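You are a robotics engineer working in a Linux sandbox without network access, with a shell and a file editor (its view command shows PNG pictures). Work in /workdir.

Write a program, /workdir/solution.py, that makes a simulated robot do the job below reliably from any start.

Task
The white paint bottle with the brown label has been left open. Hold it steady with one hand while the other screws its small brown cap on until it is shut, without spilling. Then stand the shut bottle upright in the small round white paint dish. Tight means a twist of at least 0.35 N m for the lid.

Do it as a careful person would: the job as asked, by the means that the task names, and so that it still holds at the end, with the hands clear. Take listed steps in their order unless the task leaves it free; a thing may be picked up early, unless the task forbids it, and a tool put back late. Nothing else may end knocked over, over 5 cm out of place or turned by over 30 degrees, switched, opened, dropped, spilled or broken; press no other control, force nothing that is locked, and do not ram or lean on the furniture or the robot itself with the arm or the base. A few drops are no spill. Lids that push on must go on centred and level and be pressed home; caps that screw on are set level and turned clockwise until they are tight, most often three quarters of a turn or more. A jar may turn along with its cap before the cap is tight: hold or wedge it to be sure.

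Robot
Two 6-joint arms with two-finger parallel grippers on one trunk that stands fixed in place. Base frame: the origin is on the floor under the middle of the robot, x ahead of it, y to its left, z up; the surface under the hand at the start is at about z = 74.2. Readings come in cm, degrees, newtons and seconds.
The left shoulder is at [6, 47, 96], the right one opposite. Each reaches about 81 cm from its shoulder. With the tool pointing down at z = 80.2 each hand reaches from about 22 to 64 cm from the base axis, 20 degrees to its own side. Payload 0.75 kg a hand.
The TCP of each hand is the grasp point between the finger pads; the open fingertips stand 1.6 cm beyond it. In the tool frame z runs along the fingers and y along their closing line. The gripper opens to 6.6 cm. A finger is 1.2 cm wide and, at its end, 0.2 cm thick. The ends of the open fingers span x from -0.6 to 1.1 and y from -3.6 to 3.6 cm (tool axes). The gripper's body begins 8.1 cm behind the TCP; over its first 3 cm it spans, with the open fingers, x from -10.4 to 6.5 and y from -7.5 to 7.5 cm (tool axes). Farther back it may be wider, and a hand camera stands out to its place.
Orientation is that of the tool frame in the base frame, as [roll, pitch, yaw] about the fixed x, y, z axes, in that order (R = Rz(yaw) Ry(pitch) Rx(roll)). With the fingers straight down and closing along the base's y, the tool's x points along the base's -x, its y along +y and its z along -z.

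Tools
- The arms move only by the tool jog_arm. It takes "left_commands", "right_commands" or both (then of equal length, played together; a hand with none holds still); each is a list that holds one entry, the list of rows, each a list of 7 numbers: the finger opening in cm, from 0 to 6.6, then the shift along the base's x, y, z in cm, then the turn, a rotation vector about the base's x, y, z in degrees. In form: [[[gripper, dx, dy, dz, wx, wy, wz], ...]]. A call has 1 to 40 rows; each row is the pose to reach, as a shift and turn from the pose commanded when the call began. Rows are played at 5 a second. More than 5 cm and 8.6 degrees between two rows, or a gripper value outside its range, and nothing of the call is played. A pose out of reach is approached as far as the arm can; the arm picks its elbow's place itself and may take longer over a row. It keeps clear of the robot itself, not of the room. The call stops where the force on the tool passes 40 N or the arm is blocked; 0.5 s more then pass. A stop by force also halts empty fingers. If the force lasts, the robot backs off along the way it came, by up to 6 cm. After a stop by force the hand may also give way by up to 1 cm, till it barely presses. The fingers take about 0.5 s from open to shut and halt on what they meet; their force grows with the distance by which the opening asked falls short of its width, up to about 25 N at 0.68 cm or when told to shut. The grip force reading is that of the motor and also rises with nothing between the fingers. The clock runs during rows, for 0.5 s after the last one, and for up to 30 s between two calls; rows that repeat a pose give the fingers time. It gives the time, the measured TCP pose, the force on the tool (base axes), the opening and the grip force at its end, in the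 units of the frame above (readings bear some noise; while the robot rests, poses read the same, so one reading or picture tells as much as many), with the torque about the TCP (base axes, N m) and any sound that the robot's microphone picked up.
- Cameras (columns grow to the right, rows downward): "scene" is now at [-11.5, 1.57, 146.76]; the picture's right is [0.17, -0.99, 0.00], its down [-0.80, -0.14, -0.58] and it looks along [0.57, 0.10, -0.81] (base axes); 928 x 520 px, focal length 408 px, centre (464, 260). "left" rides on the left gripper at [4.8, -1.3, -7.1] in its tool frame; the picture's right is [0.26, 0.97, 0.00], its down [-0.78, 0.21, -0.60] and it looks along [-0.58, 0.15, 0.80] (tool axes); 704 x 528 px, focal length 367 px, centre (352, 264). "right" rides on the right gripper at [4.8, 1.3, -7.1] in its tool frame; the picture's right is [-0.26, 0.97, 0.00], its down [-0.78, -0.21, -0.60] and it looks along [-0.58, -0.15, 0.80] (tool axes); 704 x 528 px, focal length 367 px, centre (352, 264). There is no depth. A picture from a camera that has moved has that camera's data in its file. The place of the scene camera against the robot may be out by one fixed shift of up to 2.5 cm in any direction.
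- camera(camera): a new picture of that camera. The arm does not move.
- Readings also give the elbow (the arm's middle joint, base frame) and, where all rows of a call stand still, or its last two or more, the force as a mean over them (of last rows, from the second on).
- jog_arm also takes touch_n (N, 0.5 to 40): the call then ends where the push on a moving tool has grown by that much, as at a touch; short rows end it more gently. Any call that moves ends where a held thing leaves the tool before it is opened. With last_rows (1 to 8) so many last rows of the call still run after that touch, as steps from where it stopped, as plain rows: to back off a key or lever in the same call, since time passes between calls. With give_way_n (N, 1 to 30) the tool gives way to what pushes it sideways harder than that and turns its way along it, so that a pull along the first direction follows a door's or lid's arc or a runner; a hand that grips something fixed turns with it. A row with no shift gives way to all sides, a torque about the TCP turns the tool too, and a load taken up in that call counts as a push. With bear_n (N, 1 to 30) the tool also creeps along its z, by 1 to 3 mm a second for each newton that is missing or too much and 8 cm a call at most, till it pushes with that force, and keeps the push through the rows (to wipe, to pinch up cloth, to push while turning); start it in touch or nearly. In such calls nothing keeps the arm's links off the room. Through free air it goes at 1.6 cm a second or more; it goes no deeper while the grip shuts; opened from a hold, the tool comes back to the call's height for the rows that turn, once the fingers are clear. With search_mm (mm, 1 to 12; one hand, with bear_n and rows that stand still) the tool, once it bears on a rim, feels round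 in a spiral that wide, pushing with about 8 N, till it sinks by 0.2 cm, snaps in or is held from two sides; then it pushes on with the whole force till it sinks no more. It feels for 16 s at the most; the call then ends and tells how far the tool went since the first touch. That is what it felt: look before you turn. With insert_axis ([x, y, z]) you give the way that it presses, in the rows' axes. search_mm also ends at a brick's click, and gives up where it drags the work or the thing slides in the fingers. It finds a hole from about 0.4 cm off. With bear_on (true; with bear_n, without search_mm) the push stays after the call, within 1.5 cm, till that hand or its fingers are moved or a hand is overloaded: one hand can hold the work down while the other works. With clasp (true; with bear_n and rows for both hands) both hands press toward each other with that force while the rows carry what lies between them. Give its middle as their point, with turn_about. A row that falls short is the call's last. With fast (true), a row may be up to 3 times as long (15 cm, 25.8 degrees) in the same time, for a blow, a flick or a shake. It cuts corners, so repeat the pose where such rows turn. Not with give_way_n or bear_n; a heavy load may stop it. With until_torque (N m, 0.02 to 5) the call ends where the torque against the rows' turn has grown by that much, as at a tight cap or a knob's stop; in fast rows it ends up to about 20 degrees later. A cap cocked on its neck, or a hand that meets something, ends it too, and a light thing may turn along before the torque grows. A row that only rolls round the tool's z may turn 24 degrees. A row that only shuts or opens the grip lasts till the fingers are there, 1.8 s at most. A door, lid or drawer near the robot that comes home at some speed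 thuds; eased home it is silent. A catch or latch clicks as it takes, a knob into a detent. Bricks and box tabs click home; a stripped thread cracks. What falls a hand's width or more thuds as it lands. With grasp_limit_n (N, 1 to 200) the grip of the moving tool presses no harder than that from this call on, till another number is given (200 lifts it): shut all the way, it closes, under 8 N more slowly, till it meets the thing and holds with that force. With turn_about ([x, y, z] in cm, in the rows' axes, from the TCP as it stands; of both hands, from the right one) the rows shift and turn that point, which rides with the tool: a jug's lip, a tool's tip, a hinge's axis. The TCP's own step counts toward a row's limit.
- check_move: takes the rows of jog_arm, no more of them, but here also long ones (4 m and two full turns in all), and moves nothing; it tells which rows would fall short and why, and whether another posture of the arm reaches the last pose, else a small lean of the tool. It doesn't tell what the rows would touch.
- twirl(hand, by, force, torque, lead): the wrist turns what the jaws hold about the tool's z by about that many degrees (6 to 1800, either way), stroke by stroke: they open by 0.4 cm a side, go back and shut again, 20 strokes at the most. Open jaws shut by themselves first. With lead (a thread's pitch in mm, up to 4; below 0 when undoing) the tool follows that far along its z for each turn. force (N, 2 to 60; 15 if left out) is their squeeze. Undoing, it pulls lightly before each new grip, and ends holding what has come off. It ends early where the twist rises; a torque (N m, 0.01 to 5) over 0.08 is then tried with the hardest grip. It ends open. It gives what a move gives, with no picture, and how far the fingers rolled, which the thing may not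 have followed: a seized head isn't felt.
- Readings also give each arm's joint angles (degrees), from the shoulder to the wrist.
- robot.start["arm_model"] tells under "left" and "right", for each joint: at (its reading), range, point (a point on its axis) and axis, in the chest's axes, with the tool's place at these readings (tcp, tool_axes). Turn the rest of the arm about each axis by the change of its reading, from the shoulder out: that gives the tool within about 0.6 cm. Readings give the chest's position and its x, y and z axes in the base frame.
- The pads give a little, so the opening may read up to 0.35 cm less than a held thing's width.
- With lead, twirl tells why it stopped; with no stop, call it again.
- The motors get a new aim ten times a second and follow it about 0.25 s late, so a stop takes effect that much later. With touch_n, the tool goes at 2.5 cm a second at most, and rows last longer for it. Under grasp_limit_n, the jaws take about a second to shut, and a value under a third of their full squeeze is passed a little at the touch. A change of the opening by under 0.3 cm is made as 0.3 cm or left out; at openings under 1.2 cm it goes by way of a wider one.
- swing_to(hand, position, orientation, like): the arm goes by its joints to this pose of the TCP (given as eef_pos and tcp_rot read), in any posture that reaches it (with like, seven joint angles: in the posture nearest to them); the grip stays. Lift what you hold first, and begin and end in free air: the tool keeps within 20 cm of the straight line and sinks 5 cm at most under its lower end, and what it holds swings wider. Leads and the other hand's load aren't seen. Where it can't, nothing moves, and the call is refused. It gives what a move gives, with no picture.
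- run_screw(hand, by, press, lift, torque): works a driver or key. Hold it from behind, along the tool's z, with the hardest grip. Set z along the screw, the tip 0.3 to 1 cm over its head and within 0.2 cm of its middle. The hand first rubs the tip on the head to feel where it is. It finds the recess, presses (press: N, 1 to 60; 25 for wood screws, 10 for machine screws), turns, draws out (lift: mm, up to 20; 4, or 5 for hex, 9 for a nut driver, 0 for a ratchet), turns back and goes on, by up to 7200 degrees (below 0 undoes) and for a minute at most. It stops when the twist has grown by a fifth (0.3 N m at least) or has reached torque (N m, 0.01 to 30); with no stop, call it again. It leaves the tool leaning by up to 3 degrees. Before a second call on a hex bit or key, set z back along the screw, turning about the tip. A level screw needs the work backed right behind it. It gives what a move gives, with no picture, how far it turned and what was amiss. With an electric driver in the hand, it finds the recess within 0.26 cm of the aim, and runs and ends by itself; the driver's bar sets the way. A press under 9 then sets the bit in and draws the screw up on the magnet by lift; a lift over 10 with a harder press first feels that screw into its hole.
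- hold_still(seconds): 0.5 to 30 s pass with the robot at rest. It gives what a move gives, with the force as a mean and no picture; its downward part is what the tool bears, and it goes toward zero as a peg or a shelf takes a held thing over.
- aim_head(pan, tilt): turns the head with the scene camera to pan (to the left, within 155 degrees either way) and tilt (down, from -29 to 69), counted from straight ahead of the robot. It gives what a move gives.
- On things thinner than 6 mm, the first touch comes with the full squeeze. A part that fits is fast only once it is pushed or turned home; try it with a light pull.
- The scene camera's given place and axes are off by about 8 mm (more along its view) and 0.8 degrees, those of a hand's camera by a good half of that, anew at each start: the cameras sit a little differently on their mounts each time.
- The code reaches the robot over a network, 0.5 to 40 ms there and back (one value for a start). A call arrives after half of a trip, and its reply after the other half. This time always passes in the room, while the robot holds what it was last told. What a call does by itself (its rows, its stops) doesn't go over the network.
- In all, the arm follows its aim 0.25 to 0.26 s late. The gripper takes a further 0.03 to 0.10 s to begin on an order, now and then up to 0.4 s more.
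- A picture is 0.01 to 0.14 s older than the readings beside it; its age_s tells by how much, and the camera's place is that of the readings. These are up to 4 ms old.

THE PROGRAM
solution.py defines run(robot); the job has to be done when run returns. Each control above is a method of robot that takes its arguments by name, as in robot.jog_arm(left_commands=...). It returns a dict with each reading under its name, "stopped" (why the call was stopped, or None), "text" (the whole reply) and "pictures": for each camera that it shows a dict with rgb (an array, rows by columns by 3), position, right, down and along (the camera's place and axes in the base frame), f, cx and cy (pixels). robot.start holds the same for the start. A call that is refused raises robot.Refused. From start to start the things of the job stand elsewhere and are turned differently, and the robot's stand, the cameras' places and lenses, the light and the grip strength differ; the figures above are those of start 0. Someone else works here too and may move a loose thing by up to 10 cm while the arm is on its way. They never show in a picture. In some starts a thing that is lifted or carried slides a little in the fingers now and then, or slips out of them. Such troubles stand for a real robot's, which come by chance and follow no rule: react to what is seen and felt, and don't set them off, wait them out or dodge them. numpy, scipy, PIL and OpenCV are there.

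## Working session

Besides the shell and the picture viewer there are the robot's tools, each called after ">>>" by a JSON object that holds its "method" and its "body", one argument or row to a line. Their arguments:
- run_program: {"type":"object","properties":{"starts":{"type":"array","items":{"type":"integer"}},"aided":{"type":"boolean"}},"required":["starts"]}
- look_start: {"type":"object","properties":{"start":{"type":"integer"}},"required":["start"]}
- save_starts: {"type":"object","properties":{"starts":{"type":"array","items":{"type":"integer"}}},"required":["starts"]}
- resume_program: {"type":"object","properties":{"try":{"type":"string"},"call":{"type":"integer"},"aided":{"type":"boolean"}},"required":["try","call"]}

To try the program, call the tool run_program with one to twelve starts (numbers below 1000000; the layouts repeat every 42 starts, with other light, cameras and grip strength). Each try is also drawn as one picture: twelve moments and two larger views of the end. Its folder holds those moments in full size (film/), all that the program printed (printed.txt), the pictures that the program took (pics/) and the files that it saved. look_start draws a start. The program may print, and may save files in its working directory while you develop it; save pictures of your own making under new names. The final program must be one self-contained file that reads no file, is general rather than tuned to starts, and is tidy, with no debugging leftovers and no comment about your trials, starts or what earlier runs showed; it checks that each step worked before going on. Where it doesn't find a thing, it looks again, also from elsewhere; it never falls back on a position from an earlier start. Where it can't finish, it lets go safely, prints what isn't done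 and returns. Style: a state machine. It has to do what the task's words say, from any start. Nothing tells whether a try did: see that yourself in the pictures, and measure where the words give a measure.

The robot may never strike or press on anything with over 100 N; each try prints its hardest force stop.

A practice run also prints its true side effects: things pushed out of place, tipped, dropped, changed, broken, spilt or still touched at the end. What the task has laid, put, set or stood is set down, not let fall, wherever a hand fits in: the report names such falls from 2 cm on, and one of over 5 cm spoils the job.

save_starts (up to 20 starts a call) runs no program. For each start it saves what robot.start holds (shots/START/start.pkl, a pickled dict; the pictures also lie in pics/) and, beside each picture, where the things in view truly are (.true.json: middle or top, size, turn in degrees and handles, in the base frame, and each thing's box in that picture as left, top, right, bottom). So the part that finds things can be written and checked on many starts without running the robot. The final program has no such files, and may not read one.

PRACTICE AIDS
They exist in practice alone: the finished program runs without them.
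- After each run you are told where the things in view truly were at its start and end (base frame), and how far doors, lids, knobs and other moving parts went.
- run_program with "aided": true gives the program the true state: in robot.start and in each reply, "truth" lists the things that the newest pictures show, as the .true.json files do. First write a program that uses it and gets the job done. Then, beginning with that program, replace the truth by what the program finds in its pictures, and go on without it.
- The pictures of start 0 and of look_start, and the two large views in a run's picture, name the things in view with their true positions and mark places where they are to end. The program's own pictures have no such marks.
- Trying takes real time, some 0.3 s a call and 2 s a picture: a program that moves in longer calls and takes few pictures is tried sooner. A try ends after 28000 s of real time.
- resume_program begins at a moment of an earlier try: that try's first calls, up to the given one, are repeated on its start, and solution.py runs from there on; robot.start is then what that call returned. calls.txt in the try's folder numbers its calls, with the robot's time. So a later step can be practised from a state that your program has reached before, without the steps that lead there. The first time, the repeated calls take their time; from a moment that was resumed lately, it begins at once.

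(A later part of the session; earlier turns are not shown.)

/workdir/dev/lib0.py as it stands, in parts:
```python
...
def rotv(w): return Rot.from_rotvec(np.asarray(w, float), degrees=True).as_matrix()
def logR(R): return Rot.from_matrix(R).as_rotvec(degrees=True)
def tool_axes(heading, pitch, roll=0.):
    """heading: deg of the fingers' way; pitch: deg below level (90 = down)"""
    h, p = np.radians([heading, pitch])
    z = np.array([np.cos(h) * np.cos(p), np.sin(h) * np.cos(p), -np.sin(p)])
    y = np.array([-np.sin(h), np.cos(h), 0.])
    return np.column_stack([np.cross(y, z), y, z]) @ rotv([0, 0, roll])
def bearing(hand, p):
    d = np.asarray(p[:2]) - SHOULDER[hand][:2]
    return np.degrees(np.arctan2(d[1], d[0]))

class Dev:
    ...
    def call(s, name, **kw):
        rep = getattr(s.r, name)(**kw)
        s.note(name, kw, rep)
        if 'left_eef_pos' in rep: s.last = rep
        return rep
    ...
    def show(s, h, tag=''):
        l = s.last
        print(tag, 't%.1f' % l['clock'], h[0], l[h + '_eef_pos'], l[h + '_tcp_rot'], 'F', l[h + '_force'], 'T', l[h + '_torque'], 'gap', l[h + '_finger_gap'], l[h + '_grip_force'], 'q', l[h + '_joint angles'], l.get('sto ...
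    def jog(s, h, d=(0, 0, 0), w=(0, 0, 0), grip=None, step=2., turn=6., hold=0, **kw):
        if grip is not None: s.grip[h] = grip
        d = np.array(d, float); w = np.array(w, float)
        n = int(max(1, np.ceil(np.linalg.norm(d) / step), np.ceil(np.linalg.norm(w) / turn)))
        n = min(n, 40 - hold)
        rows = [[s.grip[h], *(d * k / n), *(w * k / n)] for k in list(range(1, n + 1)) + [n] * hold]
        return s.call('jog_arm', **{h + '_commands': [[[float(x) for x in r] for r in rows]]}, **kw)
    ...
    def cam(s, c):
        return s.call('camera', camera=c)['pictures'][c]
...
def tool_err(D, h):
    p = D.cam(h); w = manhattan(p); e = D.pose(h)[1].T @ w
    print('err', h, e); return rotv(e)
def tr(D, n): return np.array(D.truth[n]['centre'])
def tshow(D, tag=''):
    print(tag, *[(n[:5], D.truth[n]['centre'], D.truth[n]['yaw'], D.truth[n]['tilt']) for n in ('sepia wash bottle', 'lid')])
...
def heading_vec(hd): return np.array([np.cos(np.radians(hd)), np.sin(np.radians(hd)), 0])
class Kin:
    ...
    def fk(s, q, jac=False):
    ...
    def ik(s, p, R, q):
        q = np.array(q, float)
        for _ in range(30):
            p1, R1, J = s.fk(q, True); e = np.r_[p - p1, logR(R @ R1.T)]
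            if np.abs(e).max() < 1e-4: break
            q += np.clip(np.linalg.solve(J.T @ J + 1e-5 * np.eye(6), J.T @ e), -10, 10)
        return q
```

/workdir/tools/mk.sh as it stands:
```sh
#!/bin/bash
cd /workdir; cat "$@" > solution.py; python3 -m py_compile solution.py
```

```bash
cd /workdir && cat $(ls -d runs/* | tail -1)/printed.txt | cut -c1-135
```

```text
swing          t2.9 dp [-0.13 -0.43 -0.64] dq [-0.16  0.07  1.12 -0.09  0.01  0.57] F [-13.0, -15.6, -4.1] fk [-0.  -0.1 -0.   0.   0. 
  wait         t3.9 dp [-0.08 -0.34 -0.67] dq [-0.14  0.23  0.9  -0.1  -0.03  0.2 ] F [-12.6, -15.3, -4.2] fk [ 0.  -0.  -0.   0.   0.1
  wait         t4.9 dp [-0.07 -0.32 -0.66] dq [-0.13  0.2   0.94 -0.1  -0.13  0.2 ] F [-11.2, -14.3, -3.1] fk [ 0.  -0.   0.1  0.  -0. 
  wait         t6.0 dp [-0.07 -0.29 -0.65] dq [-0.11  0.25  0.82 -0.1  -0.08  0.22] F [-10.1, -12.7, -3.3] fk [ 0.   0.  -0.   0.   0. 
  wait         t9.4 dp [-0.04 -0.21 -0.63] dq [-0.08  0.36  0.6  -0.1  -0.06  0.16] F [-9.3, -9.9, -1.2] fk [ 0.1  0.  -0.1  0.   0.1  
  wait         t12.9 dp [-0.03 -0.16 -0.64] dq [-0.05  0.39  0.58 -0.1  -0.16  0.18] F [-5.7, -8.6, -0.6] fk [-0.   0.  -0.1  0.   0.1 
(0, 0, 5)      t14.1 dp [-0.06 -0.14 -0.71] dq [-0.01 -0.01  1.39 -0.1  -0.68  0.11] F [-15.5, -18.2, -8.0] fk [ 0.   0.  -0.1  0.   0.
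  wait         t15.1 dp [-0.06 -0.14 -0.63] dq [-0.01  0.02  1.18 -0.1  -0.5   0.11] F [-14.9, -18.6, -8.8] fk [ 0.  -0.1  0.   0.  -0.
  wait         t16.1 dp [-0.06 -0.13 -0.63] dq [-0.    0.04  1.14 -0.1  -0.49  0.11] F [-14.4, -16.4, -8.2] fk [ 0.  -0.   0.1  0.   0.
  wait         t19.6 dp [-0.05 -0.1  -0.61] dq [ 0.01  0.04  1.12 -0.1  -0.55  0.13] F [-10.4, -12.7, -5.4] fk [ 0.1 -0.   0.1  0.  -0.
(0, 0, -5)     t20.7 dp [ 0.03 -0.05 -1.01] dq [-0.02  1.07  0.13 -0.1  -0.    0.11] F [8.7, 8.9, 5.6] fk [ 0.   0.  -0.   0.  -0.1 -0.
  wait         t21.7 dp [ 0.02 -0.07 -1.03] dq [-0.03  1.1   0.11 -0.1   0.08  0.1 ] F [6.7, 8.9, 4.6] fk [ 0.   0.1 -0.1  0.   0.1 -0.
  wait         t22.7 dp [ 0.01 -0.07 -1.05] dq [-0.02  1.09  0.17 -0.1   0.04  0.11] F [6.4, 8.1, 4.3] fk [ 0.   0.1 -0.1  0.   0.2 -0.
  wait         t26.2 dp [-0.03 -0.07 -1.14] dq [ 0.01  1.04  0.43 -0.1  -0.17  0.15] F [5.6, 6.4, 3.7] fk [ 0.1  0.  -0.   0.  -0.1  0.
(0, 0, 0.2)    t26.9 dp [-0.04 -0.08 -1.35] dq [ 0.02  1.02  0.87 -0.1  -0.59  0.15] F [1.1, 0.6, 0.5] fk [ 0.1 -0.   0.1  0.  -0.1  0.
(0, 0, 0.2)    t27.8 dp [-0.09 -0.15 -1.53] dq [ 0.01  1.07  1.13 -0.1  -0.6   0.14] F [-7.6, -9.2, -5.4] fk [ 0.1  0.  -0.   0.   0.1 
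(0, 0, 0.2)    t28.5 dp [-0.09 -0.12 -1.54] dq [ 0.03  1.11  1.09 -0.09 -0.59  0.16] F [-9.4, -10.3, -6.5] fk [ 0.1  0.  -0.1  0.   0.1
(0, 0, 0.2)    t29.2 dp [-0.1  -0.15 -1.48] dq [ 0.02  1.01  1.14 -0.1  -0.55  0.15] F [-9.0, -12.0, -7.2] fk [ 0.1 -0.1  0.   0.  -0. 
(0, 0, 0.2)    t30.0 dp [-0.04 -0.11 -1.46] dq [-0.01  1.08  0.99 -0.1  -0.56  0.12] F [-6.7, -6.5, -5.7] fk [ 0.  0. -0.  0. -0.  0.]
(0, 0, 0.2)    t30.7 dp [-0.09 -0.15 -1.54] dq [ 0.01  0.99  1.28 -0.1  -0.67  0.14] F [-9.8, -9.4, -5.9] fk [ 0.1 -0.1  0.1  0.  -0.1 
  wait         t34.2 dp [-0.06 -0.11 -1.45] dq [ 0.01  1.02  1.05 -0.1  -0.58  0.14] F [-6.1, -6.5, -4.6] fk [ 0.1 -0.   0.1  0.   0.  
(0, 0, -0.2)   t34.9 dp [-0.05 -0.1  -1.24] dq [ 0.01  1.07  0.58 -0.1  -0.15  0.14] F [4.2, 4.2, 1.3] fk [ 0.1  0.  -0.   0.   0.1  0.
(0, 0, -0.2)   t35.6 dp [ 0.01 -0.05 -1.07] dq [-0.01  1.    0.37 -0.1  -0.16  0.12] F [7.3, 9.4, 5.5] fk [ 0.  -0.1  0.   0.  -0.   0.
(0, 0, -0.2)   t36.3 dp [ 0.01 -0.02 -0.99] dq [ 0.02  1.06  0.1  -0.1   0.03  0.15] F [6.7, 8.3, 6.4] fk [ 0.1  0.  -0.   0.   0.1  0.
(0, 0, -0.2)   t37.0 dp [ 0.03 -0.01 -0.94] dq [ 0.    1.03  0.06 -0.1   0.01  0.14] F [7.4, 9.4, 5.9] fk [ 0.1 -0.  -0.   0.  -0.   0.
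(0, 0, -0.2)   t37.7 dp [ 0.04  0.02 -0.9 ] dq [ 0.02  1.11 -0.15 -0.1   0.14  0.15] F [6.5, 7.4, 4.8] fk [ 0.1  0.1 -0.2  0.   0.1  0.
(0, 0, -0.2)   t38.5 dp [ 0.   -0.05 -1.07] dq [ 0.    1.03  0.31 -0.1  -0.14  0.14] F [7.5, 9.2, 6.0] fk [ 0.1 -0.  -0.   0.  -0.   0.
  wait         t42.0 dp [-0.02 -0.06 -1.12] dq [ 0.01  1.07  0.34 -0.1  -0.11  0.15] F [5.2, 7.2, 5.1] fk [ 0.1  0.  -0.1  0.   0.1  0.
(0.15, -0.12, 0) t42.7 dp [-0.17  0.05 -1.13] dq [ 0.22  1.05  0.4  -0.1  -0.15  0.26] F [5.8, 7.4, 3.2] fk [ 0.1  0.  -0.   0.   0.1  
(0.15, -0.12, 0) t43.4 dp [-0.21  0.08 -1.14] dq [ 0.28  1.04  0.43 -0.1  -0.17  0.22] F [-1.6, -1.0, 0.0] fk [-0.   0.  -0.  -0.   0.1
(0.15, -0.12, 0) t44.1 dp [-0.23  0.07 -1.14] dq [ 0.29  0.99  0.52 -0.11 -0.21  0.23] F [4.4, 7.0, 2.9] fk [ 0.1 -0.   0.  -0.   0.   
(0.15, -0.12, 0) t44.8 dp [-0.23  0.08 -1.14] dq [ 0.3   1.    0.49 -0.11 -0.2   0.24] F [4.8, 6.8, 3.2] fk [ 0.1  0.  -0.1 -0.   0.   
(0.15, -0.12, 0) t45.5 dp [-0.24  0.06 -1.16] dq [ 0.3   0.95  0.62 -0.12 -0.27  0.23] F [-1.6, 0.2, -0.7] fk [ 0.1 -0.   0.  -0.  -0. 
(0.15, -0.12, 0) t46.2 dp [-0.26  0.05 -1.13] dq [ 0.27  0.9   0.66 -0.02 -0.25  0.2 ] F [-1.2, -0.1, 0.1] fk [ 0.  -0.1  0.   0.1  0. 
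(-0.15, 0.12, 0) t47.0 dp [-0.07 -0.1  -1.14] dq [-0.    0.92  0.63 -0.03 -0.25 -0.07] F [1.1, 0.6, 1.5] fk [-0.  -0.1  0.   0.1  0.  -
(-0.15, 0.12, 0) t47.7 dp [ 0.08 -0.22 -1.14] dq [-0.22  0.93  0.61 -0.03 -0.25 -0.29] F [-1.6, -3.1, -1.3] fk [-0.  -0.1  0.   0.1  0.
(-0.15, 0.12, 0) t48.4 dp [ 0.1  -0.21 -1.15] dq [-0.19  0.98  0.55 -0.12 -0.23 -0.16] F [2.9, 1.8, 2.4] fk [ 0.  -0.  -0.  -0.   0.   
(-0.15, 0.12, 0) t49.1 dp [ 0.12 -0.21 -1.17] dq [-0.21  1.02  0.53 -0.12 -0.25 -0.28] F [2.3, 0.7, 2.1] fk [ 0. -0. -0. -0. -0. -0.]
(-0.15, 0.12, 0) t49.8 dp [ 0.12 -0.2  -1.16] dq [-0.21  1.03  0.49 -0.11 -0.22 -0.27] F [-1.4, -2.6, -1.2] fk [ 0.  -0.  -0.1 -0.   0.
(-0.15, 0.12, 0) t50.5 dp [ 0.14 -0.24 -1.16] dq [-0.25  0.99  0.56 -0.11 -0.25 -0.32] F [-1.5, -3.6, -1.2] fk [-0.  -0.1  0.1 -0.  -0.
(0.12, 0.15, 0) t51.2 dp [ 0.01 -0.31 -1.03] dq [-0.19  0.54  1.06 -0.11 -0.4  -0.26] F [-10.7, -14.2, -6.1] fk [ 0.1 -0.   0.  -0.   0
(0.12, 0.15, 0) t51.9 dp [ 0.   -0.29 -0.7 ] dq [-0.17  0.09  1.18 -0.1  -0.58 -0.23] F [-13.8, -18.5, -6.5] fk [ 0.1 -0.1  0.  -0.   0
(0.12, 0.15, 0) t52.6 dp [ 0.03 -0.27 -0.65] dq [-0.18  0.17  0.96 -0.1  -0.43 -0.25] F [-13.9, -18.2, -6.8] fk [-0.   0.1 -0.1 -0.   0
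(0.12, 0.15, 0) t53.4 dp [ 0.02 -0.28 -0.72] dq [-0.18  0.13  1.16 -0.1  -0.59 -0.24] F [-13.6, -18.0, -6.1] fk [-0.  -0.1  0.  -0.  -0
(0.12, 0.15, 0) t54.1 dp [-0.02 -0.26 -0.7 ] dq [-0.13  0.09  1.18 -0.1  -0.58 -0.2 ] F [-14.7, -19.2, -6.2] fk [ 0.  -0.1  0.1 -0.  -0
(0.12, 0.15, 0) t54.8 dp [-0.01 -0.25 -0.69] dq [-0.13  0.21  0.96 -0.1  -0.37 -0.2 ] F [-14.7, -17.6, -6.2] fk [ 0.   0.  -0.1 -0.   0
(-0.12, -0.15, 0) t55.5 dp [ 0.06 -0.13 -0.81] dq [-0.1   0.67  0.4  -0.1  -0.17 -0.17] F [6.2, 7.6, 6.1] fk [ 0.1 -0.   0.  -0.  -0.  
(-0.12, -0.15, 0) t56.2 dp [ 0.07 -0.16 -1.31] dq [-0.13  1.2   0.45 -0.1  -0.16 -0.2 ] F [9.2, 10.4, 4.0] fk [ 0.  0.  0. -0.  0. -0.]
(-0.12, -0.15, 0) t56.9 dp [ 0.04 -0.11 -1.78] dq [-0.07  1.75  0.43 -0.1  -0.18 -0.14] F [12.6, 14.7, 4.3] fk [ 0.1  0.1 -0.  -0.   0.
(-0.12, -0.15, 0) t57.6 dp [ 0.03 -0.1  -2.19] dq [-0.06  2.25  0.38 -0.1  -0.13 -0.12] F [16.0, 19.6, 4.1] fk [ 0.1  0.1 -0.1 -0.   0.
(-0.12, -0.15, 0) t58.4 dp [ 0.05 -0.06 -2.43] dq [-0.05  2.58  0.3  -0.1  -0.17 -0.11] F [18.2, 19.6, 2.4] fk [ 0.   0.   0.2 -0.  -0.
(-0.12, -0.15, 0) t59.1 dp [ 0.05 -0.07 -2.37] dq [-0.05  2.55  0.24 -0.1  -0.09 -0.12] F [17.1, 20.4, 2.4] fk [-0.  -0.1  0.1 -0.   0.
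  wait         t69.6 dp [-0.01 -0.09 -2.22] dq [-0.02  2.22  0.51 -0.1  -0.23 -0.08] F [9.3, 12.0, -0.6] fk [ 0.  -0.   0.1 -0.  -0.   
```

```bash
cd /workdir && cat > dev/arm0.py <<'E'
class Arm:
    def __init__(s, D, h):
        s.D = D; s.h = h; s.K = Kin(D.r.start, h); s.E = np.eye(3)
        s.aim = None
        s.lo = np.array([-.22, .1, .1, -.15, -.55, -.25]); s.hi = np.array([.25, 2.4, 1.15, .15, .03, .25])
        s.verbose = True
    def q(s):
        q0 = np.array(s.D.last[s.h + '_joint angles'])[s.K.J]; p, R = s.D.pose(s.h)
        p1, R1, J = s.K.fk(q0, True)
        W = np.array([5, 5, 5, .7, .7, .7])
        A = np.vstack([J * W[:, None], np.eye(6)]); e = np.r_[np.r_[p - p1, logR(R @ R1.T)] * W, np.zeros(6)]
        return q0 + np.linalg.lstsq(A, e, rcond=None)[0]
    def pose(s):
        p, R = s.K.fk(s.q()); return p, R @ s.E
    def swing(s, p, R):
        s.D.swing(s.h, p, R @ s.E.T); s.aim = s.K.ik(np.array(p, float), R @ s.E.T, s.q())
    def play(s, qs, grip=None, **kw):
        if grip is not None: s.D.grip[s.h] = grip
        for i in range(0, len(qs), 40):
            p0, R0 = s.K.fk(s.aim); rows = []
            for q in qs[i:i + 40]:
                p, R = s.K.fk(q); rows.append([float(x) for x in (s.D.grip[s.h], *(p - p0), *logR(R @ R0.T))])
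            rep = s.D.call('jog_arm', **{s.h + '_commands': [rows]}, **kw); s.aim = q
            if rep['stopped']: print('STOP', rep['stopped']); break
        return rep
    def follow(s, path, learn=True, **kw):
        q0 = s.q(); off = np.clip(q0 - s.aim, s.lo, s.hi); out = []; prev = q0; way = np.zeros(6); mid = (s.lo + s.hi) / 2
        for q in path:
            d = q - prev; mv = np.abs(d) > .015
            way = np.where(mv, np.sign(d), way); prev = np.where(mv, q, prev)
            off = np.where(way > 0, s.lo, np.where(way < 0, s.hi, mid))
            out.append(q - off)
        last = out[-1]
        rep = s.play(out + [last] * 2 + [path[-1] - mid], **kw)
        q1 = s.q(); err = q1 - path[-1]
        if learn:
            moved = (q1 - q0) * way > .03
            e = q1 - last
            short = (way != 0) & (err * way < -.03)
            upd = moved | short | (np.abs(path[-1] - q0) > 1)
            s.lo = np.where(upd & (way > 0), e, s.lo); s.hi = np.where(upd & (way < 0), e, s.hi)
            s.hi = np.where(way > 0, np.maximum(s.hi, s.lo + .1), s.hi); s.lo = np.minimum(s.lo, s.hi - .1)
        if s.verbose: print('  %s t%.0f' % (s.h[0], s.D.last['clock']), 'mv', path[-1] - q0, 'err', err, 'dp', s.K.fk(q1)[0] - s.K.fk(path[-1])[0], 'lo', s.lo, 'hi', s.hi)
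        return rep
    def line(s, p, R=None, step=2., **kw):
        q = s.q(); p0, R0 = s.pose()
        R = R0 if R is None else R
        w = logR(R @ R0.T); n = int(max(1, np.ceil(np.linalg.norm(p - p0) / step), np.ceil(np.linalg.norm(w) / 4)))
        path = []
        for k in range(1, n + 1):
            q = s.K.ik(p0 + (p - p0) * k / n, rotv(w * k / n) @ R0 @ s.E.T, q); path.append(q)
        return s.follow(path, **kw)
    def reach(s, p, R=None, tol=.08, n=4, **kw):
        p = np.array(p, float); R = s.pose()[1] if R is None else R
        for k in range(n):
            s.line(p, R, **kw)
            if np.linalg.norm(s.pose()[0] - p) < tol: break
    def joint_move(s, q1):
        q0 = s.q(); n = int(np.ceil(np.abs(q1 - q0).max() / 2.5))
        return s.follow([q0 + (q1 - q0) * k / n for k in range(1, n + 1)])
    def grip(s, g, **kw):
        return s.play([s.aim] * 4, grip=g, **kw)
E
cat > dev/e4.py <<'E'
B = 'sepia wash bottle'
def body(D):
    L, Rt = Arm(D, 'left'), Arm(D, 'right')
    L.E = tool_err(D, 'left'); Rt.E = tool_err(D, 'right')
    b = tr(D, B); c = tr(D, 'lid'); H = np.array([39., -6, 75.])
    Rt.swing((30, -35, 105), tool_axes(bearing('right', (30, -35)), 90))
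    R = tool_axes(bearing('left', c), 55); z = R[:, 2]
    L.swing(c - 12 * z + [0, 0, 14], R)
    L.reach(c - 8 * z, R); L.E = tool_err(D, 'left')
    L.reach(c - 3 * z, R); D.cam('left')
    L.reach(c - .8 * z + [0, 0, .3], R, step=.7); D.cam('left'); tshow(D)
    L.grip(0); D.show('left'); tshow(D)
    g = L.pose()[0] - tr(D, 'lid')
    L.reach(L.pose()[0] + [0, 0, 1.5], R, n=1); R2 = tool_axes(bearing('left', H), 55)
    L.reach(H + g + [0, 0, 1.5], R2); tshow(D)
    L.reach(H + g, R2, n=2, step=.5); tshow(D); L.grip(5.5); tshow(D)
    L.reach(H - 10 * R2[:, 2], R2, n=1, grip=6.6)
    hd = bearing('left', b); u = heading_vec(hd); Rb = tool_axes(hd, 0)
    p = b - 18 * u; p[2] = 97
    L.reach(np.array([32, 14, 97.]), tool_axes(bearing('left', (32, 14)), 55), n=1)
    q = L.q(); q[3] = 0; q[5] = 0; L.joint_move(q)
    q1 = L.K.ik(p, Rb, [hd * -1, 20, 120, 0, -50, 0]); print('q1', q1); L.joint_move(q1); D.show('left')
    p[2] = 84.5; L.reach(p, Rb); L.E = tool_err(D, 'left')
    # right picks the cap
    Rr = tool_axes(bearing('right', H), 90); H = tr(D, 'lid')
    Rt.reach(H + [0, 0, 25], Rr, n=1); Rt.reach(H + [0, 0, 12], Rr); Rt.E = tool_err(D, 'right')
    Rt.reach(H + [0, 0, 4], Rr); D.cam('right')
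    Rt.reach(H + [0, 0, 1.2], Rr, step=.7); D.cam('right'); D.show('right')
    Rt.grip(0); D.show('right'); tshow(D); D.cam('right')
    Rt.reach(H + [0, 0, 27], Rr, n=1); tshow(D); Rt.reach(np.array([32, -22, 102.]), tool_axes(bearing('right', (32, -22)), 90), n=1)
    for back in (7, 0):
        p = b - back * u; p[2] = 84.5; L.reach(p, Rb, step=1); D.cam('left'); tshow(D)
    L.grip(0); D.show('left'); tshow(D); D.cam('left')
    L.reach(L.pose()[0] + [0, 0, 1.2], Rb, step=.5); tshow(D)
    W = np.array([40., -5, 85.7]); Rw = tool_axes(bearing('left', W), 0)
    L.reach(W, Rw, step=1); tshow(D)
    L.reach(W - [0, 0, 1.2], Rw, step=.4, n=2); tshow(D); D.show('left')
    Rr = tool_axes(bearing('right', W), 90)
    Rt.reach(W + [0, 0, 13], Rr); D.cam('right'); D.cam('scene')
    for hgt in (3, 1.5, .5):
        for k in range(2):
            Rt.reach(Rt.pose()[0] + tr(D, B) + [0, 0, 9.2 + hgt] - tr(D, 'lid'), Rr, tol=.04); tshow(D)
        D.cam('right'); D.cam('left')
    for k in range(4):
        Rt.line(Rt.pose()[0] - [0, 0, .4], Rr, step=.2, learn=False); tshow(D); D.show('right')
    D.cam('right'); D.cam('left'); D.cam('scene')
E
tools/mk.sh dev/lib0.py dev/arm0.py dev/e4.py
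```

```text
(no output)
```

>>> {"method": "run_program", "body": {
  "starts": [7],
  "aided": true
}}

```text
start 7: the program ran to its end; ended at 152 s after 109 calls; force stops 0; side effects: wash bottle is still touched; wash bottle/cap is still touched; picture: runs/007_start7/film.png
truly, at the start (base frame, cm): sepia wash bottle middle [57.1, -0.5, 82.6], turned 149.0 degrees; paint dish middle [28.1, -14.4, 75.4], turned -162.0 degrees; flatbed scanner scan button middle [40.4, -26.3, 83.5], slid to -0.0 (shut 0.0, open 0.2); lid middle [54.4, 9.2, 75.0], turned -45.0 degrees; scanner lid middle [67.8, -28.2, 85.0], turned to -0.0 degrees (shut 0.0, open 80.0)
truly, at the end (base frame, cm): sepia wash bottle middle [39.8, -5.2, 82.8], turned 135.0 degrees; paint dish middle [28.1, -14.4, 75.4], turned -162.0 degrees; lid middle [39.6, -5.3, 91.1], turned -64.0 degrees; flatbed scanner scan button middle [40.4, -26.3, 83.5], slid to -0.0 (shut 0.0, open 0.2); scanner lid middle [67.8, -28.2, 85.0], turned to -0.0 degrees (shut 0.0, open 80.0)
truly, parts that move: flatbed scanner scan button slides from 0 (shut) to 2 (open) mm: -0 at the start, -0 to -0 on the way, -0 at the end; scanner lid turns from 0 (shut) to 80 (open) degrees: -0 at the start, -0 to -0 on the way, -0 at the end
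-0.06] hi [0.1  2.91 0.04 0.04 0.29 0.22]
  r t142 mv [-0.03 -0.09  0.01  0.05  0.14 -0.06] err [ 0.01  0.04  0.28  0.05 -0.25  0.06] dp [-0.03  0.01 -0.18] lo [-0.24  0.75 -0.3  -0.06 -0.2  -0.06] hi [0.1  2.94 0.04 0.04 0.29 0.27]
  r t143 mv [-0.01 -0.04 -0.28 -0.05  0.25 -0.06] err [ 0.04 -0.12  0.22  0.04  0.19 -0.27] dp [-0.12 -0.07  0.01] lo [-0.24  0.75 -0.3  -0.06 -0.01 -0.1 ] hi [0.1  2.82 0.26 0.08 0.29 0.  ]
 ('sepia', [39.9, -5.2, 82.7], 135.0, 1) ('lid', [39.8, -5.3, 92.4], -63.0, 0)
  r t145 mv [-0.    0.14 -0.25 -0.04 -0.16  0.31] err [ 0.   -0.12  0.23  0.05 -0.14  0.03] dp [-0.03 -0.01 -0.  ] lo [-0.24  0.62 -0.3  -0.06 -0.01 -0.07] hi [0.1  2.82 0.49 0.13 0.15 0.03]
 ('sepia', [39.9, -5.2, 82.7], 135.0, 1) ('lid', [39.9, -5.2, 92.4], -63.0, 0)
  r t146 mv [ 0.02  0.07  0.64 -0.05 -0.67  0.01] err [ 0.1  -0.12  0.37 -0.05  0.04  0.17] dp [-0.15 -0.06 -0.08] lo [-0.24  0.62 -0.3  -0.06 -0.01 -0.07] hi [0.1  2.82 0.49 0.13 0.15 0.03]
 ('sepia', [39.9, -5.2, 82.7], 135.0, 1) ('lid', [39.7, -5.3, 91.9], -63.0, 0)
 t146.5 r [40.37, -5.61, 93.1] [-178.9, -2.5, -127.4] F [-1.3, 0.8, -3.5] T [-0.14, -0.03, -0.03] gap 3.27 33.1 q [50.7, 42.5, 0.0, 49.5, -1.2, 90.5, -1.9] None
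  r t148 mv [-0.02 -0.25  1.21  0.05 -1.25 -0.06] err [ 0.02 -0.17  0.18  0.04  0.07  0.04] dp [-0.08 -0.04  0.07] lo [-0.24  0.62 -0.3  -0.06 -0.01 -0.07] hi [0.1  2.82 0.49 0.13 0.15 0.03]
 ('sepia', [39.8, -5.2, 82.8], 135.0, 1) ('lid', [39.6, -5.3, 91.6], -63.0, 0)
 t148.2 r [40.29, -5.65, 92.77] [-179.0, -2.3, -127.3] F [-10.1, -13.1, -5.9] T [0.37, -0.22, 0.0] gap 3.27 32.7 q [50.7, 42.1, 0.0, 50.9, -1.1, 89.3, -1.9] None
  r t150 mv [ 0.02 -0.01  0.78 -0.04 -0.85  0.02] err [ 0.02 -0.07  0.38 -0.16 -0.13  0.04] dp [-0.03 -0.09 -0.13] lo [-0.24  0.62 -0.3  -0.06 -0.01 -0.07] hi [0.1  2.82 0.49 0.13 0.15 0.03]
 ('sepia', [39.8, -5.3, 82.8], 135.0, 1) ('lid', [39.6, -5.3, 91.1], -64.0, 1)
 t149.9 r [40.25, -5.75, 92.24] [-178.8, -2.3, -127.4] F [-4.4, -6.2, -3.3] T [0.21, -0.21, 0.03] gap 3.27 32.7 q [50.8, 42.0, 0.0, 52.0, -1.3, 88.3, -1.9] None
  r t152 mv [-0.06 -0.08  0.91  0.15 -1.01 -0.05] err [ 0.04 -0.62  0.38 -0.14 -0.27  0.02] dp [ 0.   -0.01  0.39] lo [-0.24  0.62 -0.3  -0.06 -0.01 -0.07] hi [0.1  2.82 0.49 0.13 0.15 0.03]
 ('sepia', [39.8, -5.2, 82.8], 135.0, 1) ('lid', [39.6, -5.3, 91.0], -64.0, 1)
 t151.8 r [40.25, -5.76, 92.23] [-178.8, -1.7, -127.3] F [-7.7, -10.4, -4.3] T [0.23, -0.31, -0.01] gap 3.27 32.9 q [50.7, 41.3, 0.0, 53.3, -1.3, 87.0, -1.9] None
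```

```bash
cd /workdir && cat runs/007_start7/printed.txt | sed 's/  */ /g; s/\[ /[/g; s/0\./\./g' | cut -c1-200 | head -100 | sed 's/ mv \[[^]]*\]//'
```

```text
err left [.55 -.05 -1.75]
err right [-2.4 -.82 1.66]
 l t6 err [-.1 .37 -.87 .66 .6 -.68] dp [.24 -.13 .03] lo [-.22 .47 .1 -.15 -.55 -.93] hi [.15 2.4 .28 .81 .63 .25]
 l t8 err [.07 .23 .06 -.66 -.19 .91] dp [-.04 .01 -.22] lo [-.15 .47 .16 -.15 -.55 -.02] hi [.15 2.63 .28 .15 .44 .25]
 l t9 err [.05 -.18 .09 .77 . -.96] dp [-.08 -.08 .12] lo [-.15 .47 .16 .62 -.55 -.81] hi [.19 2.46 .37 .72 .44 -.71]
 l t10 err [-.09 -.16 .07 -.35 .2 .31] dp [.03 .14 .07] lo [-.15 .32 .16 .27 -.55 -.49] hi [.1 2.46 .44 .37 .44 -.39]
err left [-.57 -1.15 -2.29]
 l t12 err [.06 -.01 .58 -.03 .26 .03] dp [-.38 .21 -.38] lo [-.15 .3 .16 .25 -.29 -.49] hi [.17 2.46 1.02 .37 .44 -.36]
 l t13 err [-.08 . -.33 .27 -.05 .02] dp [.2 -.09 .2 ] lo [-.15 .3 .16 .52 -.29 -.49] hi [.09 2.46 .69 .62 .4 -.36]
 l t15 err [-.07 .02 -.24 -.22 .24 .22] dp [.11 .03 .07] lo [-.22 .3 -.08 .29 -.05 -.49] hi [.09 2.46 .69 .39 .4 -.14]
 l t16 err [.07 -.03 -.08 -1.2 -.13 1.25] dp [.1 -.02 .1 ] lo [-.14 .3 -.16 -.91 -.05 -.49] hi [.09 2.43 .69 .39 .26 1.11]
 l t18 err [.04 .19 -.07 .77 . -.94] dp [-.09 -.08 -.15] lo [-.14 .49 -.16 -.14 -.05 -.49] hi [.13 2.43 .62 .39 .26 .17]
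 l t19 err [. .18 .05 -.34 . .23] dp [-.06 .08 -.23] lo [-.14 .49 -.11 -.14 -.05 -.26] hi [.13 2.61 .62 .05 .26 .17]
 l t20 err [-. .16 .02 .15 .09 -.17] dp [-.08 .05 -.2 ] lo [-.14 .49 -.11 .02 -.05 -.26] hi [.13 2.77 .63 .12 .26 -. ]
 l t22 err [.02 -.22 .08 -.02 -.19 .25] dp [.05 -.07 .22] lo [-.14 .49 -.11 -.01 -.05 -.01] hi [.13 2.55 .71 .09 .08 .09]
 ('sepia', [57.1, -.5, 82.6], 149.0, 0) ('lid', [54.4, 9.2, 75.0], -45.0, 0)
 t23.4 l [54.04, 9.43, 76.16] [179.2, 34.0, 139.7] F [-1.1, -.2, -.1] T [-.06, -.18, -.02] gap 3.23 33.2 q [37.8, 48.4, .0, 8.2, 1.9, 17.3, -3.9] None
 ('sepia', [57.1, -.5, 82.6], 149.0, 0) ('lid', [54.3, 9.0, 75.0], -45.0, 0)
 l t25 err [.01 .21 .22 .36 .05 -.57] dp [-.2 .09 -.37] lo [-.14 .49 .11 .35 . -.58] hi [.13 2.76 .71 .45 .1 -.48]
 l t28 err [.04 .08 -.35 -.35 .33 .38] dp [.04 -.07 .07] lo [-.1 .57 .11 .01 .33 -.58] hi [.13 2.76 .36 .11 .43 -.1 ]
 l t29 err [.02 .05 -.26 .21 -.36 .25] dp [.09 -.23 .17] lo [-.1 .57 -.15 .21 -.03 -.58] hi [.13 2.81 .36 .31 .07 .14]
 l t31 err [-.05 .04 -.04 -.07 .25 -.03] dp [.02 .08 -.07] lo [-.1 .57 -.19 .14 .22 -.58] hi [.08 2.85 .36 .24 .32 .11]
 l t32 err [-.04 .01 .2 .36 -.21 -.31] dp [-.03 .05 -.09] lo [-.14 .57 .01 .51 .01 -.89] hi [.08 2.86 .36 .61 .11 .11]
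 ('sepia', [57.1, -.5, 82.6], 149.0, 0) ('lid', [38.7, -6.2, 76.5], -63.0, 3)
 l t34 err [.05 -.09 .03 -.33 .33 .1 ] dp [-.07 .06 .01] lo [-.09 .48 .01 .18 .01 -.79] hi [.08 2.86 .39 .28 .45 .11]
 l t35 err [-.03 .06 -.07 .21 -.07 -.06] dp [.03 -.03 -.01] lo [-.09 .55 .01 .39 .01 -.79] hi [.05 2.86 .32 .49 .38 .05]
 ('sepia', [57.1, -.5, 82.6], 149.0, 0) ('lid', [38.8, -6.3, 75.1], -63.0, 3)
 ('sepia', [57.1, -.5, 82.6], 149.0, 0) ('lid', [38.9, -6.4, 75.0], -63.0, 0)
 l t39 err [-.02 -.05 .08 .77 -.29 -.86] dp [-.03 -.08 .06] lo [-.09 .55 .09 .39 -.28 -1.65] hi [.05 2.81 .32 1.26 .38 .05]
 l t42 err [.14 -.93 -.04 -.63 .2 .45] dp [-.03 .05 .67] lo [-.09 .55 .05 -.24 -.08 -1.65] hi [.19 1.88 .32 1.26 .38 .5 ]
 l t43 err [-. -.01 .05 -.7 -.12 .91] dp [.11 .07 -. ] lo [-.09 .55 .05 -.24 -.08 -.74] hi [.19 1.88 .32 .56 .38 .5 ]
q1 [42.91 19.5 127.93 -. -57.38 -.04]
 l t52 err [-.15 -.45 -.16 . .45 -.25] dp [.14 .06 .35] lo [-.09 .1 -.11 -.24 -.08 -.74] hi [.04 1.88 .32 .56 .83 .25]
 t51.7 l [44.05, 11.82, 97.35] [51.6, 89.7, 8.8] F [3.9, -1.6, 2.6] T [.3, .21, -.14] gap 6.6 .1 q [42.8, 19.1, .0, 127.7, .0, -56.9, -.3] None
 l t54 err [-.11 .22 .13 -.35 -.51 .02] dp [-.09 .06 -.08] lo [-.17 .32 -.11 -.24 -.08 -.74] hi [-.07 1.88 .45 .21 .32 .28]
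 l t56 err [.11 .21 .02 .02 .09 .01] dp [-.1 -.03 -.23] lo [-.06 .32 -.11 -.22 .01 -.74] hi [.04 2.09 .47 .21 .32 .28]
 l t57 err [.1 .21 -.06 .04 -.09 -. ] dp [-.06 -.04 -.13] lo [-.06 .32 -.11 -.22 .01 -.74] hi [.14 2.3 .41 .25 .23 .28]
 l t58 err [.08 .05 -.04 .02 .32 .18] dp [-.04 -.06 -.14] lo [-.06 .32 -.16 -.22 .33 -.74] hi [.22 2.35 .41 .25 .43 .28]
err left [-.68 -1.07 -1.8 ]
 r t62 err [-.02 -.03 .07 .02 .24 -.03] dp [-.06 -.09 -.01] lo [-.24 .07 .1 -.15 -.31 -.25] hi [.25 2.4 1.22 .17 .03 .22]
 r t65 err [.13 .57 -.61 -.2 .37 .18] dp [.01 .1 -.21] lo [-.11 .64 -.51 -.15 -.31 -.07] hi [.25 2.4 1.22 -.03 .4 .22]
 r t66 err [-.19 .33 -.11 .1 .16 -.21] dp [.07 -.13 -.25] lo [-.11 .64 -.62 -.05 -.31 -.09] hi [.06 2.73 1.22 .05 .57 .01]
 r t68 err [-.11 .18 -.04 .1 -.05 -.12] dp [.06 -.04 -.15] lo [-.21 .64 -.66 -.05 -.31 -.21] hi [.06 2.92 1.22 .15 .52 .01]
 r t69 err [-.08 -.36 .39 .09 .08 -.14] dp [-.07 -.16 .13] lo [-.3 .64 -.27 -.05 -.23 -.36] hi [.06 2.56 1.22 .24 .52 .01]
err right [-1.09 -2.15 1.67]
 r t71 err [.07 -.26 .39 -.01 -.57 -.16] dp [-.02 .08 .05] lo [-.3 .38 .12 -.06 -.23 -.36] hi [.14 2.56 1.22 .24 -.06 -.15]
 r t72 err [-.1 -.06 -.32 -.05 -.17 .09] dp [.24 .14 .2 ] lo [-.3 .32 .12 -.06 -.4 -.27] hi [.04 2.56 .9 .24 -.06 -.15]
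 r t74 err [.11 .37 -.17 -.17 .52 .07] dp [-.15 -.12 -.25] lo [-.19 .69 -.05 -.23 .12 -.27] hi [.04 2.56 .9 .24 .22 -.08]
 r t75 err [.1 .31 -.1 .01 -.15 .18] dp [-.07 .07 -.24] lo [-.19 .69 -.14 -.22 -.03 -.27] hi [.14 2.87 .9 .24 .07 .1 ]
 r t77 err [-.11 -.11 -.04 -.06 .1 .07] dp [.11 -.05 .12] lo [-.19 .58 -.19 -.22 -.03 -.27] hi [.03 2.87 .9 .18 .17 .17]
 r t78 err [-.04 .04 -.11 .15 .34 -.11] dp [-.05 -.05 .02] lo [-.23 .61 -.3 -.06 -.03 -.27] hi [.03 2.87 .9 .18 .51 .06]
 t78.3 r [38.85, -6.45, 76.22] [-179.1, -2.4, -127.2] F [-1.3, -2.0, -1.1] T [-.14, .05, .0] gap 6.6 .2 q [51.4, 5.0, .0, 69.0, -1.1, 63.4, -1.0] None
 t79.8 r [38.93, -6.42, 76.22] [-179.0, -2.3, -127.2] F [2.0, 2.2, -.1] T [-.12, .02, .01] gap 3.27 33.2 q [51.4, 5.0, .0, 69.0, -1.2, 63.3, -1.0] None
 ('sepia', [57.1, -.5, 82.6], 149.0, 0) ('lid', [38.2, -5.9, 75.0], -63.0, 0)
 r t84 err [.18 -.41 -.03 -.14 -.17 -.05] dp [-.08 .09 .39] lo [-.05 .2 -.3 -.06 -.2 -.27] hi [.05 2.87 .88 .04 .51 .01]
 ('sepia', [57.1, -.5, 82.6], 149.0, 0) ('lid', [38.2, -6.0, 101.2], -63.0, 1)
 r t87 err [.24 -1. .46 .01 -.51 .17] dp [-.19 .03 .39] lo [-.05 .2 .16 -.05 -.2 -.27] hi [.29 1.87 .88 .05 . .19]
 l t90 err [-.22 -.07 .48 -.24 -.28 .33] dp [-.03 .26 -.13] lo [-.1 .25 -.16 -.22 .05 -.42] hi [-. 2.35 .9 .02 .43 .28]
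 l t91 err [-.03 .14 -.19 .17 .01 -.09] dp [.1 .02 -.04] lo [-.13 .39 -.16 -.05 .06 -.42] hi [-. 2.35 .71 .05 .43 .19]
 l t93 err [.03 .1 .14 .08 -.11 .13] dp [-.07 .05 -.16] lo [-.1 .39 -.02 -.05 .06 -.28] hi [-. 2.46 .71 .13 .43 .19]
 l t94 err [.02 .07 .08 .05 .19 -.17] dp [-.04 .03 -.19] lo [-.1 .39 -.02 -.05 .25 -.28] hi [-. 2.53 .79 .18 .43 .01]
 ('sepia', [57.1, -.5, 82.6], 149.0, 0) ('lid', [31.3, -21.6, 101.3], -7.0, 1)
 l t97 err [.05 .02 -.03 .11 -.14 .09] dp [-.02 -.03 .05] lo [-.05 .41 -.02 -.05 .12 -.19] hi [.05 2.53 .76 .3 .43 .01]
 ('sepia', [57.1, -.5, 82.6], 149.0, 0) ('lid', [31.4, -21.6, 101.3], -7.0, 1)
 t98.2 l [57.1, -.52, 84.55] [12.6, 88.2, 77.0] F [-1.7, 3.2, .5] T [.15, .16, -.08] gap 5.78 33.0 q [42.7, 59.1, .0, 76.5, -1.2, -44.6, -.8] None
 ('sepia', [57.0, -.6, 82.6], 149.0, 0) ('lid', [31.4, -21.6, 101.3], -7.0, 1)
 l t100 err [.05 .77 .23 .22 .03 -.02] dp [-.18 .15 -1.11] lo [-.05 .41 .22 -.05 .14 -.19] hi [.1 3.29 .76 .51 .43 -.01]
 l t102 err [-.05 .37 .11 -.37 .13 .2 ] dp [-.1 .05 -.58] lo [-.05 .41 .22 -.05 .14 .01] hi [.05 3.67 .86 .15 .56 .11]
 l t103 err [-.07 -.11 .07 -.36 .1 .19] dp [-.01 . .05] lo [-.12 .41 .22 -.4 .14 .01] hi [.05 3.56 .94 .15 .66 .3 ]
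 ('sepia', [57.0, -.6, 83.8], 149.0, 1) ('lid', [31.4, -21.6, 101.3], -7.0, 1)
 l t108 err [-.03 -.19 -.22 .19 -.06 -.25] dp [.15 -.06 .37] lo [-.15 .41 -. -.21 .14 -.06] hi [.05 3.36 .94 .15 .6 .04]
 l t109 err [-.03 .28 -.13 -.03 .34 .03] dp [.02 .01 -.34] lo [-.15 .69 -.13 -.21 .48 -.03] hi [.05 3.36 .94 .12 .6 .07]
 l t111 err [-.01 -.01 .01 -.03 .22 .02] dp [. .01 -.07] lo [-.15 .69 -.13 -.21 .48 -.03] hi [.05 3.36 .94 .12 .82 .07]
 ('sepia', [39.9, -5.1, 83.7], 135.0, 1) ('lid', [31.4, -21.6, 101.3], -7.0, 1)
 l t112 err [-.03 -.2 .02 .05 -.03 .02] dp [.05 -. .22] lo [-.15 .49 -.13 -.16 .48 -.03] hi [.05 3.36 .95 .12 .79 .07]
 l t114 err [.08 .05 -.11 -.24 -.06 -.02] dp [-.11 -.12 .04] lo [-.08 .54 -.13 -.22 .42 -.05] hi [.05 3.36 .84 -.12 .79 .05]
 ('sepia', [39.8, -5.2, 82.6], 135.0, 1) ('lid', [31.4, -21.6, 101.3], -7.0, 1)
 t113.7 l [39.89, -5.11, 84.54] [116.3, 87.9, 58.5] F [-1.9, 2.8, -4.5] T [-.3, -.24, .01] gap 5.78 32.7 q [56.6, 5.2, .0, 99.1, -1.4, -58.2, -1.3] None
 r t117 err [.05 .15 -.13 .1 .1 .12] dp [-.06 .05 -.08] lo [-. .36 .16 -.05 -.1 -.27] hi [.29 1.87 .74 .15 . .31]
 r t118 err [.03 .16 -.44 .06 .17 .15] dp [-. .08 .07] lo [-. .36 -.29 -.05 -.1 -.27] hi [.32 2.03 .74 .22 .17 .46]
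 r t119 err [-.09 .09 .25 .05 -.25 .04] dp [.07 -.02 -.21] lo [-. .36 -.04 -.05 -.18 -.27] hi [.23 2.12 .74 .27 -.08 .51]
 r t121 err [-.12 .06 .41 -.09 -.28 -.18] dp [.11 -.09 -.27] lo [-.12 .36 -.04 -.05 -.46 -.27] hi [.23 2.18 1.16 .18 -.08 .33]
 r t122 err [.03 .63 -.14 -.16 .14 -.02] dp [.02 -.02 -.52] lo [-.12 .36 -.18 -.22 -.46 -.27] hi [.26 2.81 1.16 .18 .06 .31]
 r t124 err [-.08 .27 -.16 -.03 .27 .01] dp [.04 -.09 -.17] lo [-.12 .36 -.34 -.25 -.46 -.25] hi [.18 3.08 1.16 .18 .33 .31]
 r t125 err [-. .14 -.13 -.04 .09 -.09] dp [.02 -. -.06] lo [-.12 .36 -.47 -.29 -.46 -.25] hi [.18 3.22 1.16 .18 .42 .31]
 r t126 err [-.03 -.4 .35 .16 -.24 -.09] dp [-.04 -. .19] lo [-.12 .36 -.12 -.13 -.46 -.34] hi [.18 2.82 1.16 .18 .18 .31]
 ('sepia', [39.9, -5.3, 82.7], 135.0, 1) ('lid', [39.9, -5.3, 95.1], -63.0, 0)
 r t128 err [-.07 .15 -.44 -.05 .49 .23] dp [.04 -.08 .09] lo [-.19 .51 -.12 -.13 .03 -.12] hi [.18 2.82 .72 .12 .18 .31]
 r t129 err [.04 -.11 .27 -.04 -.24 -.13] dp [-.02 .01 -.04] lo [-.15 .51 .15 -.17 -.16 -.12] hi [.18 2.71 .72 .12 -.06 .18]
 r t130 err [-.07 -.1 -.14 .15 .15 -.06] dp [.01 -.02 .17] lo [-.15 .41 .15 -.02 -.01 -.18] hi [.1 2.71 .58 .12 .09 .18]
 r t132 err [-.03 .3 .08 -.04 -.24 -.06] dp [.07 .01 -.33] lo [-.18 .71 .23 -.02 -.24 -.24] hi [.1 2.71 .58 .08 -.14 .18]
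 ('sepia', [39.9, -5.3, 82.7], 135.0, 1) ('lid', [4.0, -5.2, 94.6], -63.0, 0)
 r t133 err [-. -.03 .12 .02 -.09 -.06] dp [-.01 -. -.03] lo [-.18 .71 .36 . -.34 -.3 ] hi [.1 2.68 .58 .1 -.24 .18]
 ('sepia', [39.9, -5.2, 82.7], 135.0, 1) ('lid', [39.9, -5.3, 93.4], -63.0, 0)
 r t134 err [-.05 -.19 -.47 -. .65 -.17] dp [-.01 -.08 .43] lo [-.23 .52 . . .31 -.47] hi [.1 2.68 .1 .1 .41 .18]
 r t136 err [-. -.06 -.29 .02 .12 .35] dp [.03 .05 .2 ] lo [-.24 .46 -.29 . .31 -.11] hi [.1 2.68 .1 .1 .53 .18]
 r t137 err [-.01 -.09 .36 -.05 -.31 .15] dp [.01 -.03 -.1 ] lo [-.24 .37 .07 -.05 .12 -.11] hi [.1 2.68 .17 .05 .22 .33]
 r t138 err [. .38 -.13 .13 .17 -.18] dp [-.05 .01 -.29] lo [-.24 .75 -.06 .08 .29 -.11] hi [.1 2.68 .04 .18 .39 .16]
 ('sepia', [39.9, -5.2, 82.7], 135.0, 1) ('lid', [39.8, -5.2, 93.1], -63.0, 0)
 r t140 err [.02 .14 -.23 -.15 -.1 .06] dp [.1 .07 -.01] lo [-.24 .75 -.29 -.06 .19 -.06] hi [.1 2.82 .04 .04 .29 .16]
```

View /workdir/runs/007_start7/film.png

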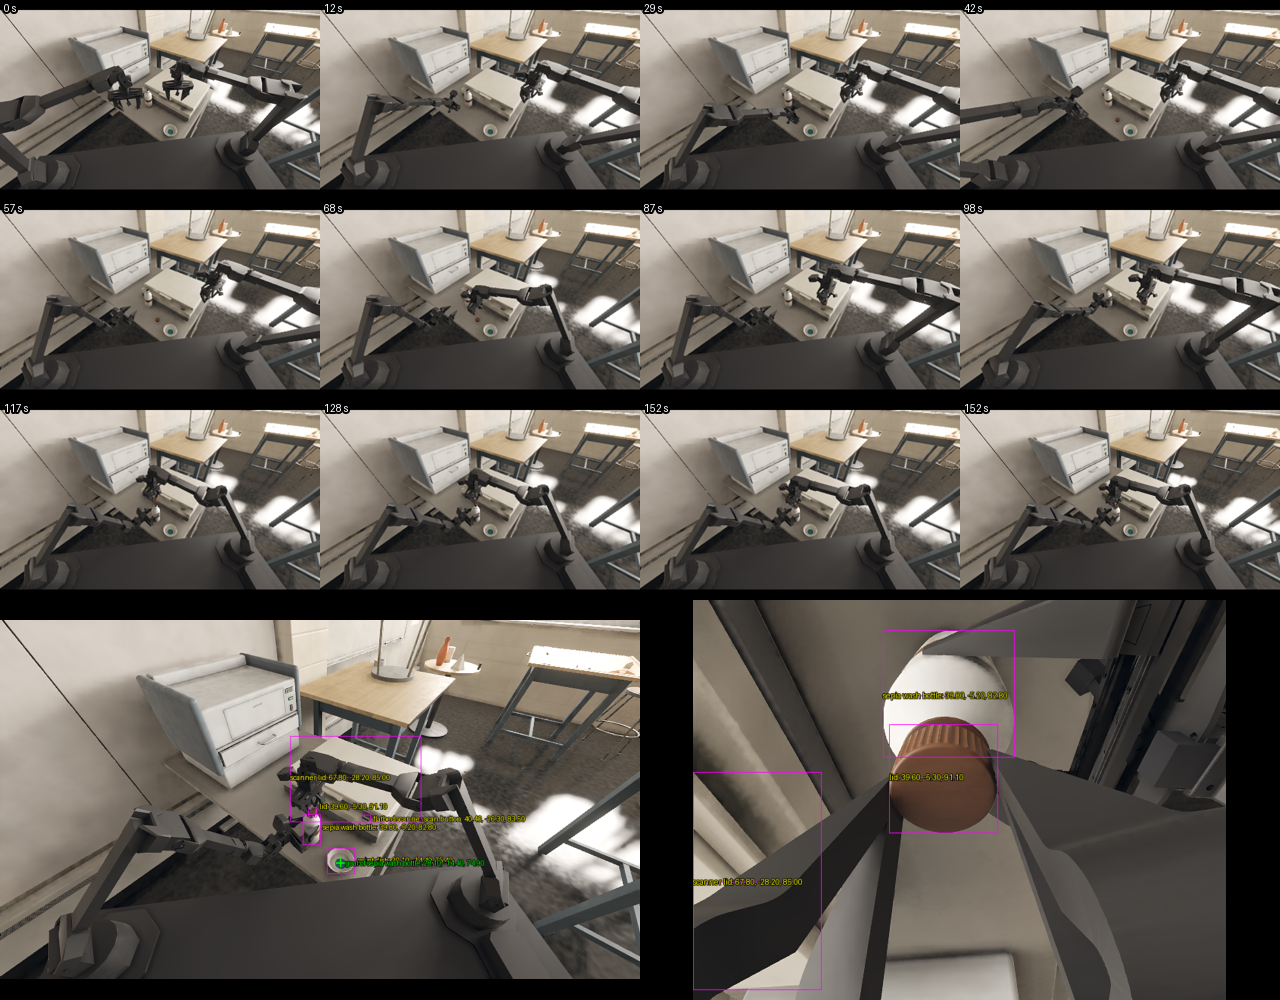

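```bash
cd /workdir && tail -3 runs/007_start7/calls.txt; cat > dev/e5.py <<'E'
B = 'sepia wash bottle'
def body(D):
    print('arm_model' in D.r.start)
    z = D.pose('right')[1][:, 2]
    z = np.array([0, 0, -1.])
    for k in range(16):
        r = D.jog('right', (0, 0, -.02), z * 10 if k > 7 else z * 10, turn=10)
        l = D.last; print(l['right_eef_pos'], l['right_joint angles'][6], 'F', l['right_force'], 'T', l['right_torque'], l['right_finger_gap'], l['left_torque'], end=' '); tshow(D)
    r = D.call('twirl', hand='right', by=720, force=25, torque=.5, lead=3); print(r['text'][:200] + '...' + r['text'][-700:]); print(r.keys()); tshow(D); D.show('right')
    D.cam('right'); D.cam('left')
E
tools/mk.sh dev/lib0.py dev/arm0.py dev/e5.py
```

```text
107 151.8 s camera
108 151.8 s camera
109 151.8 s camera
```

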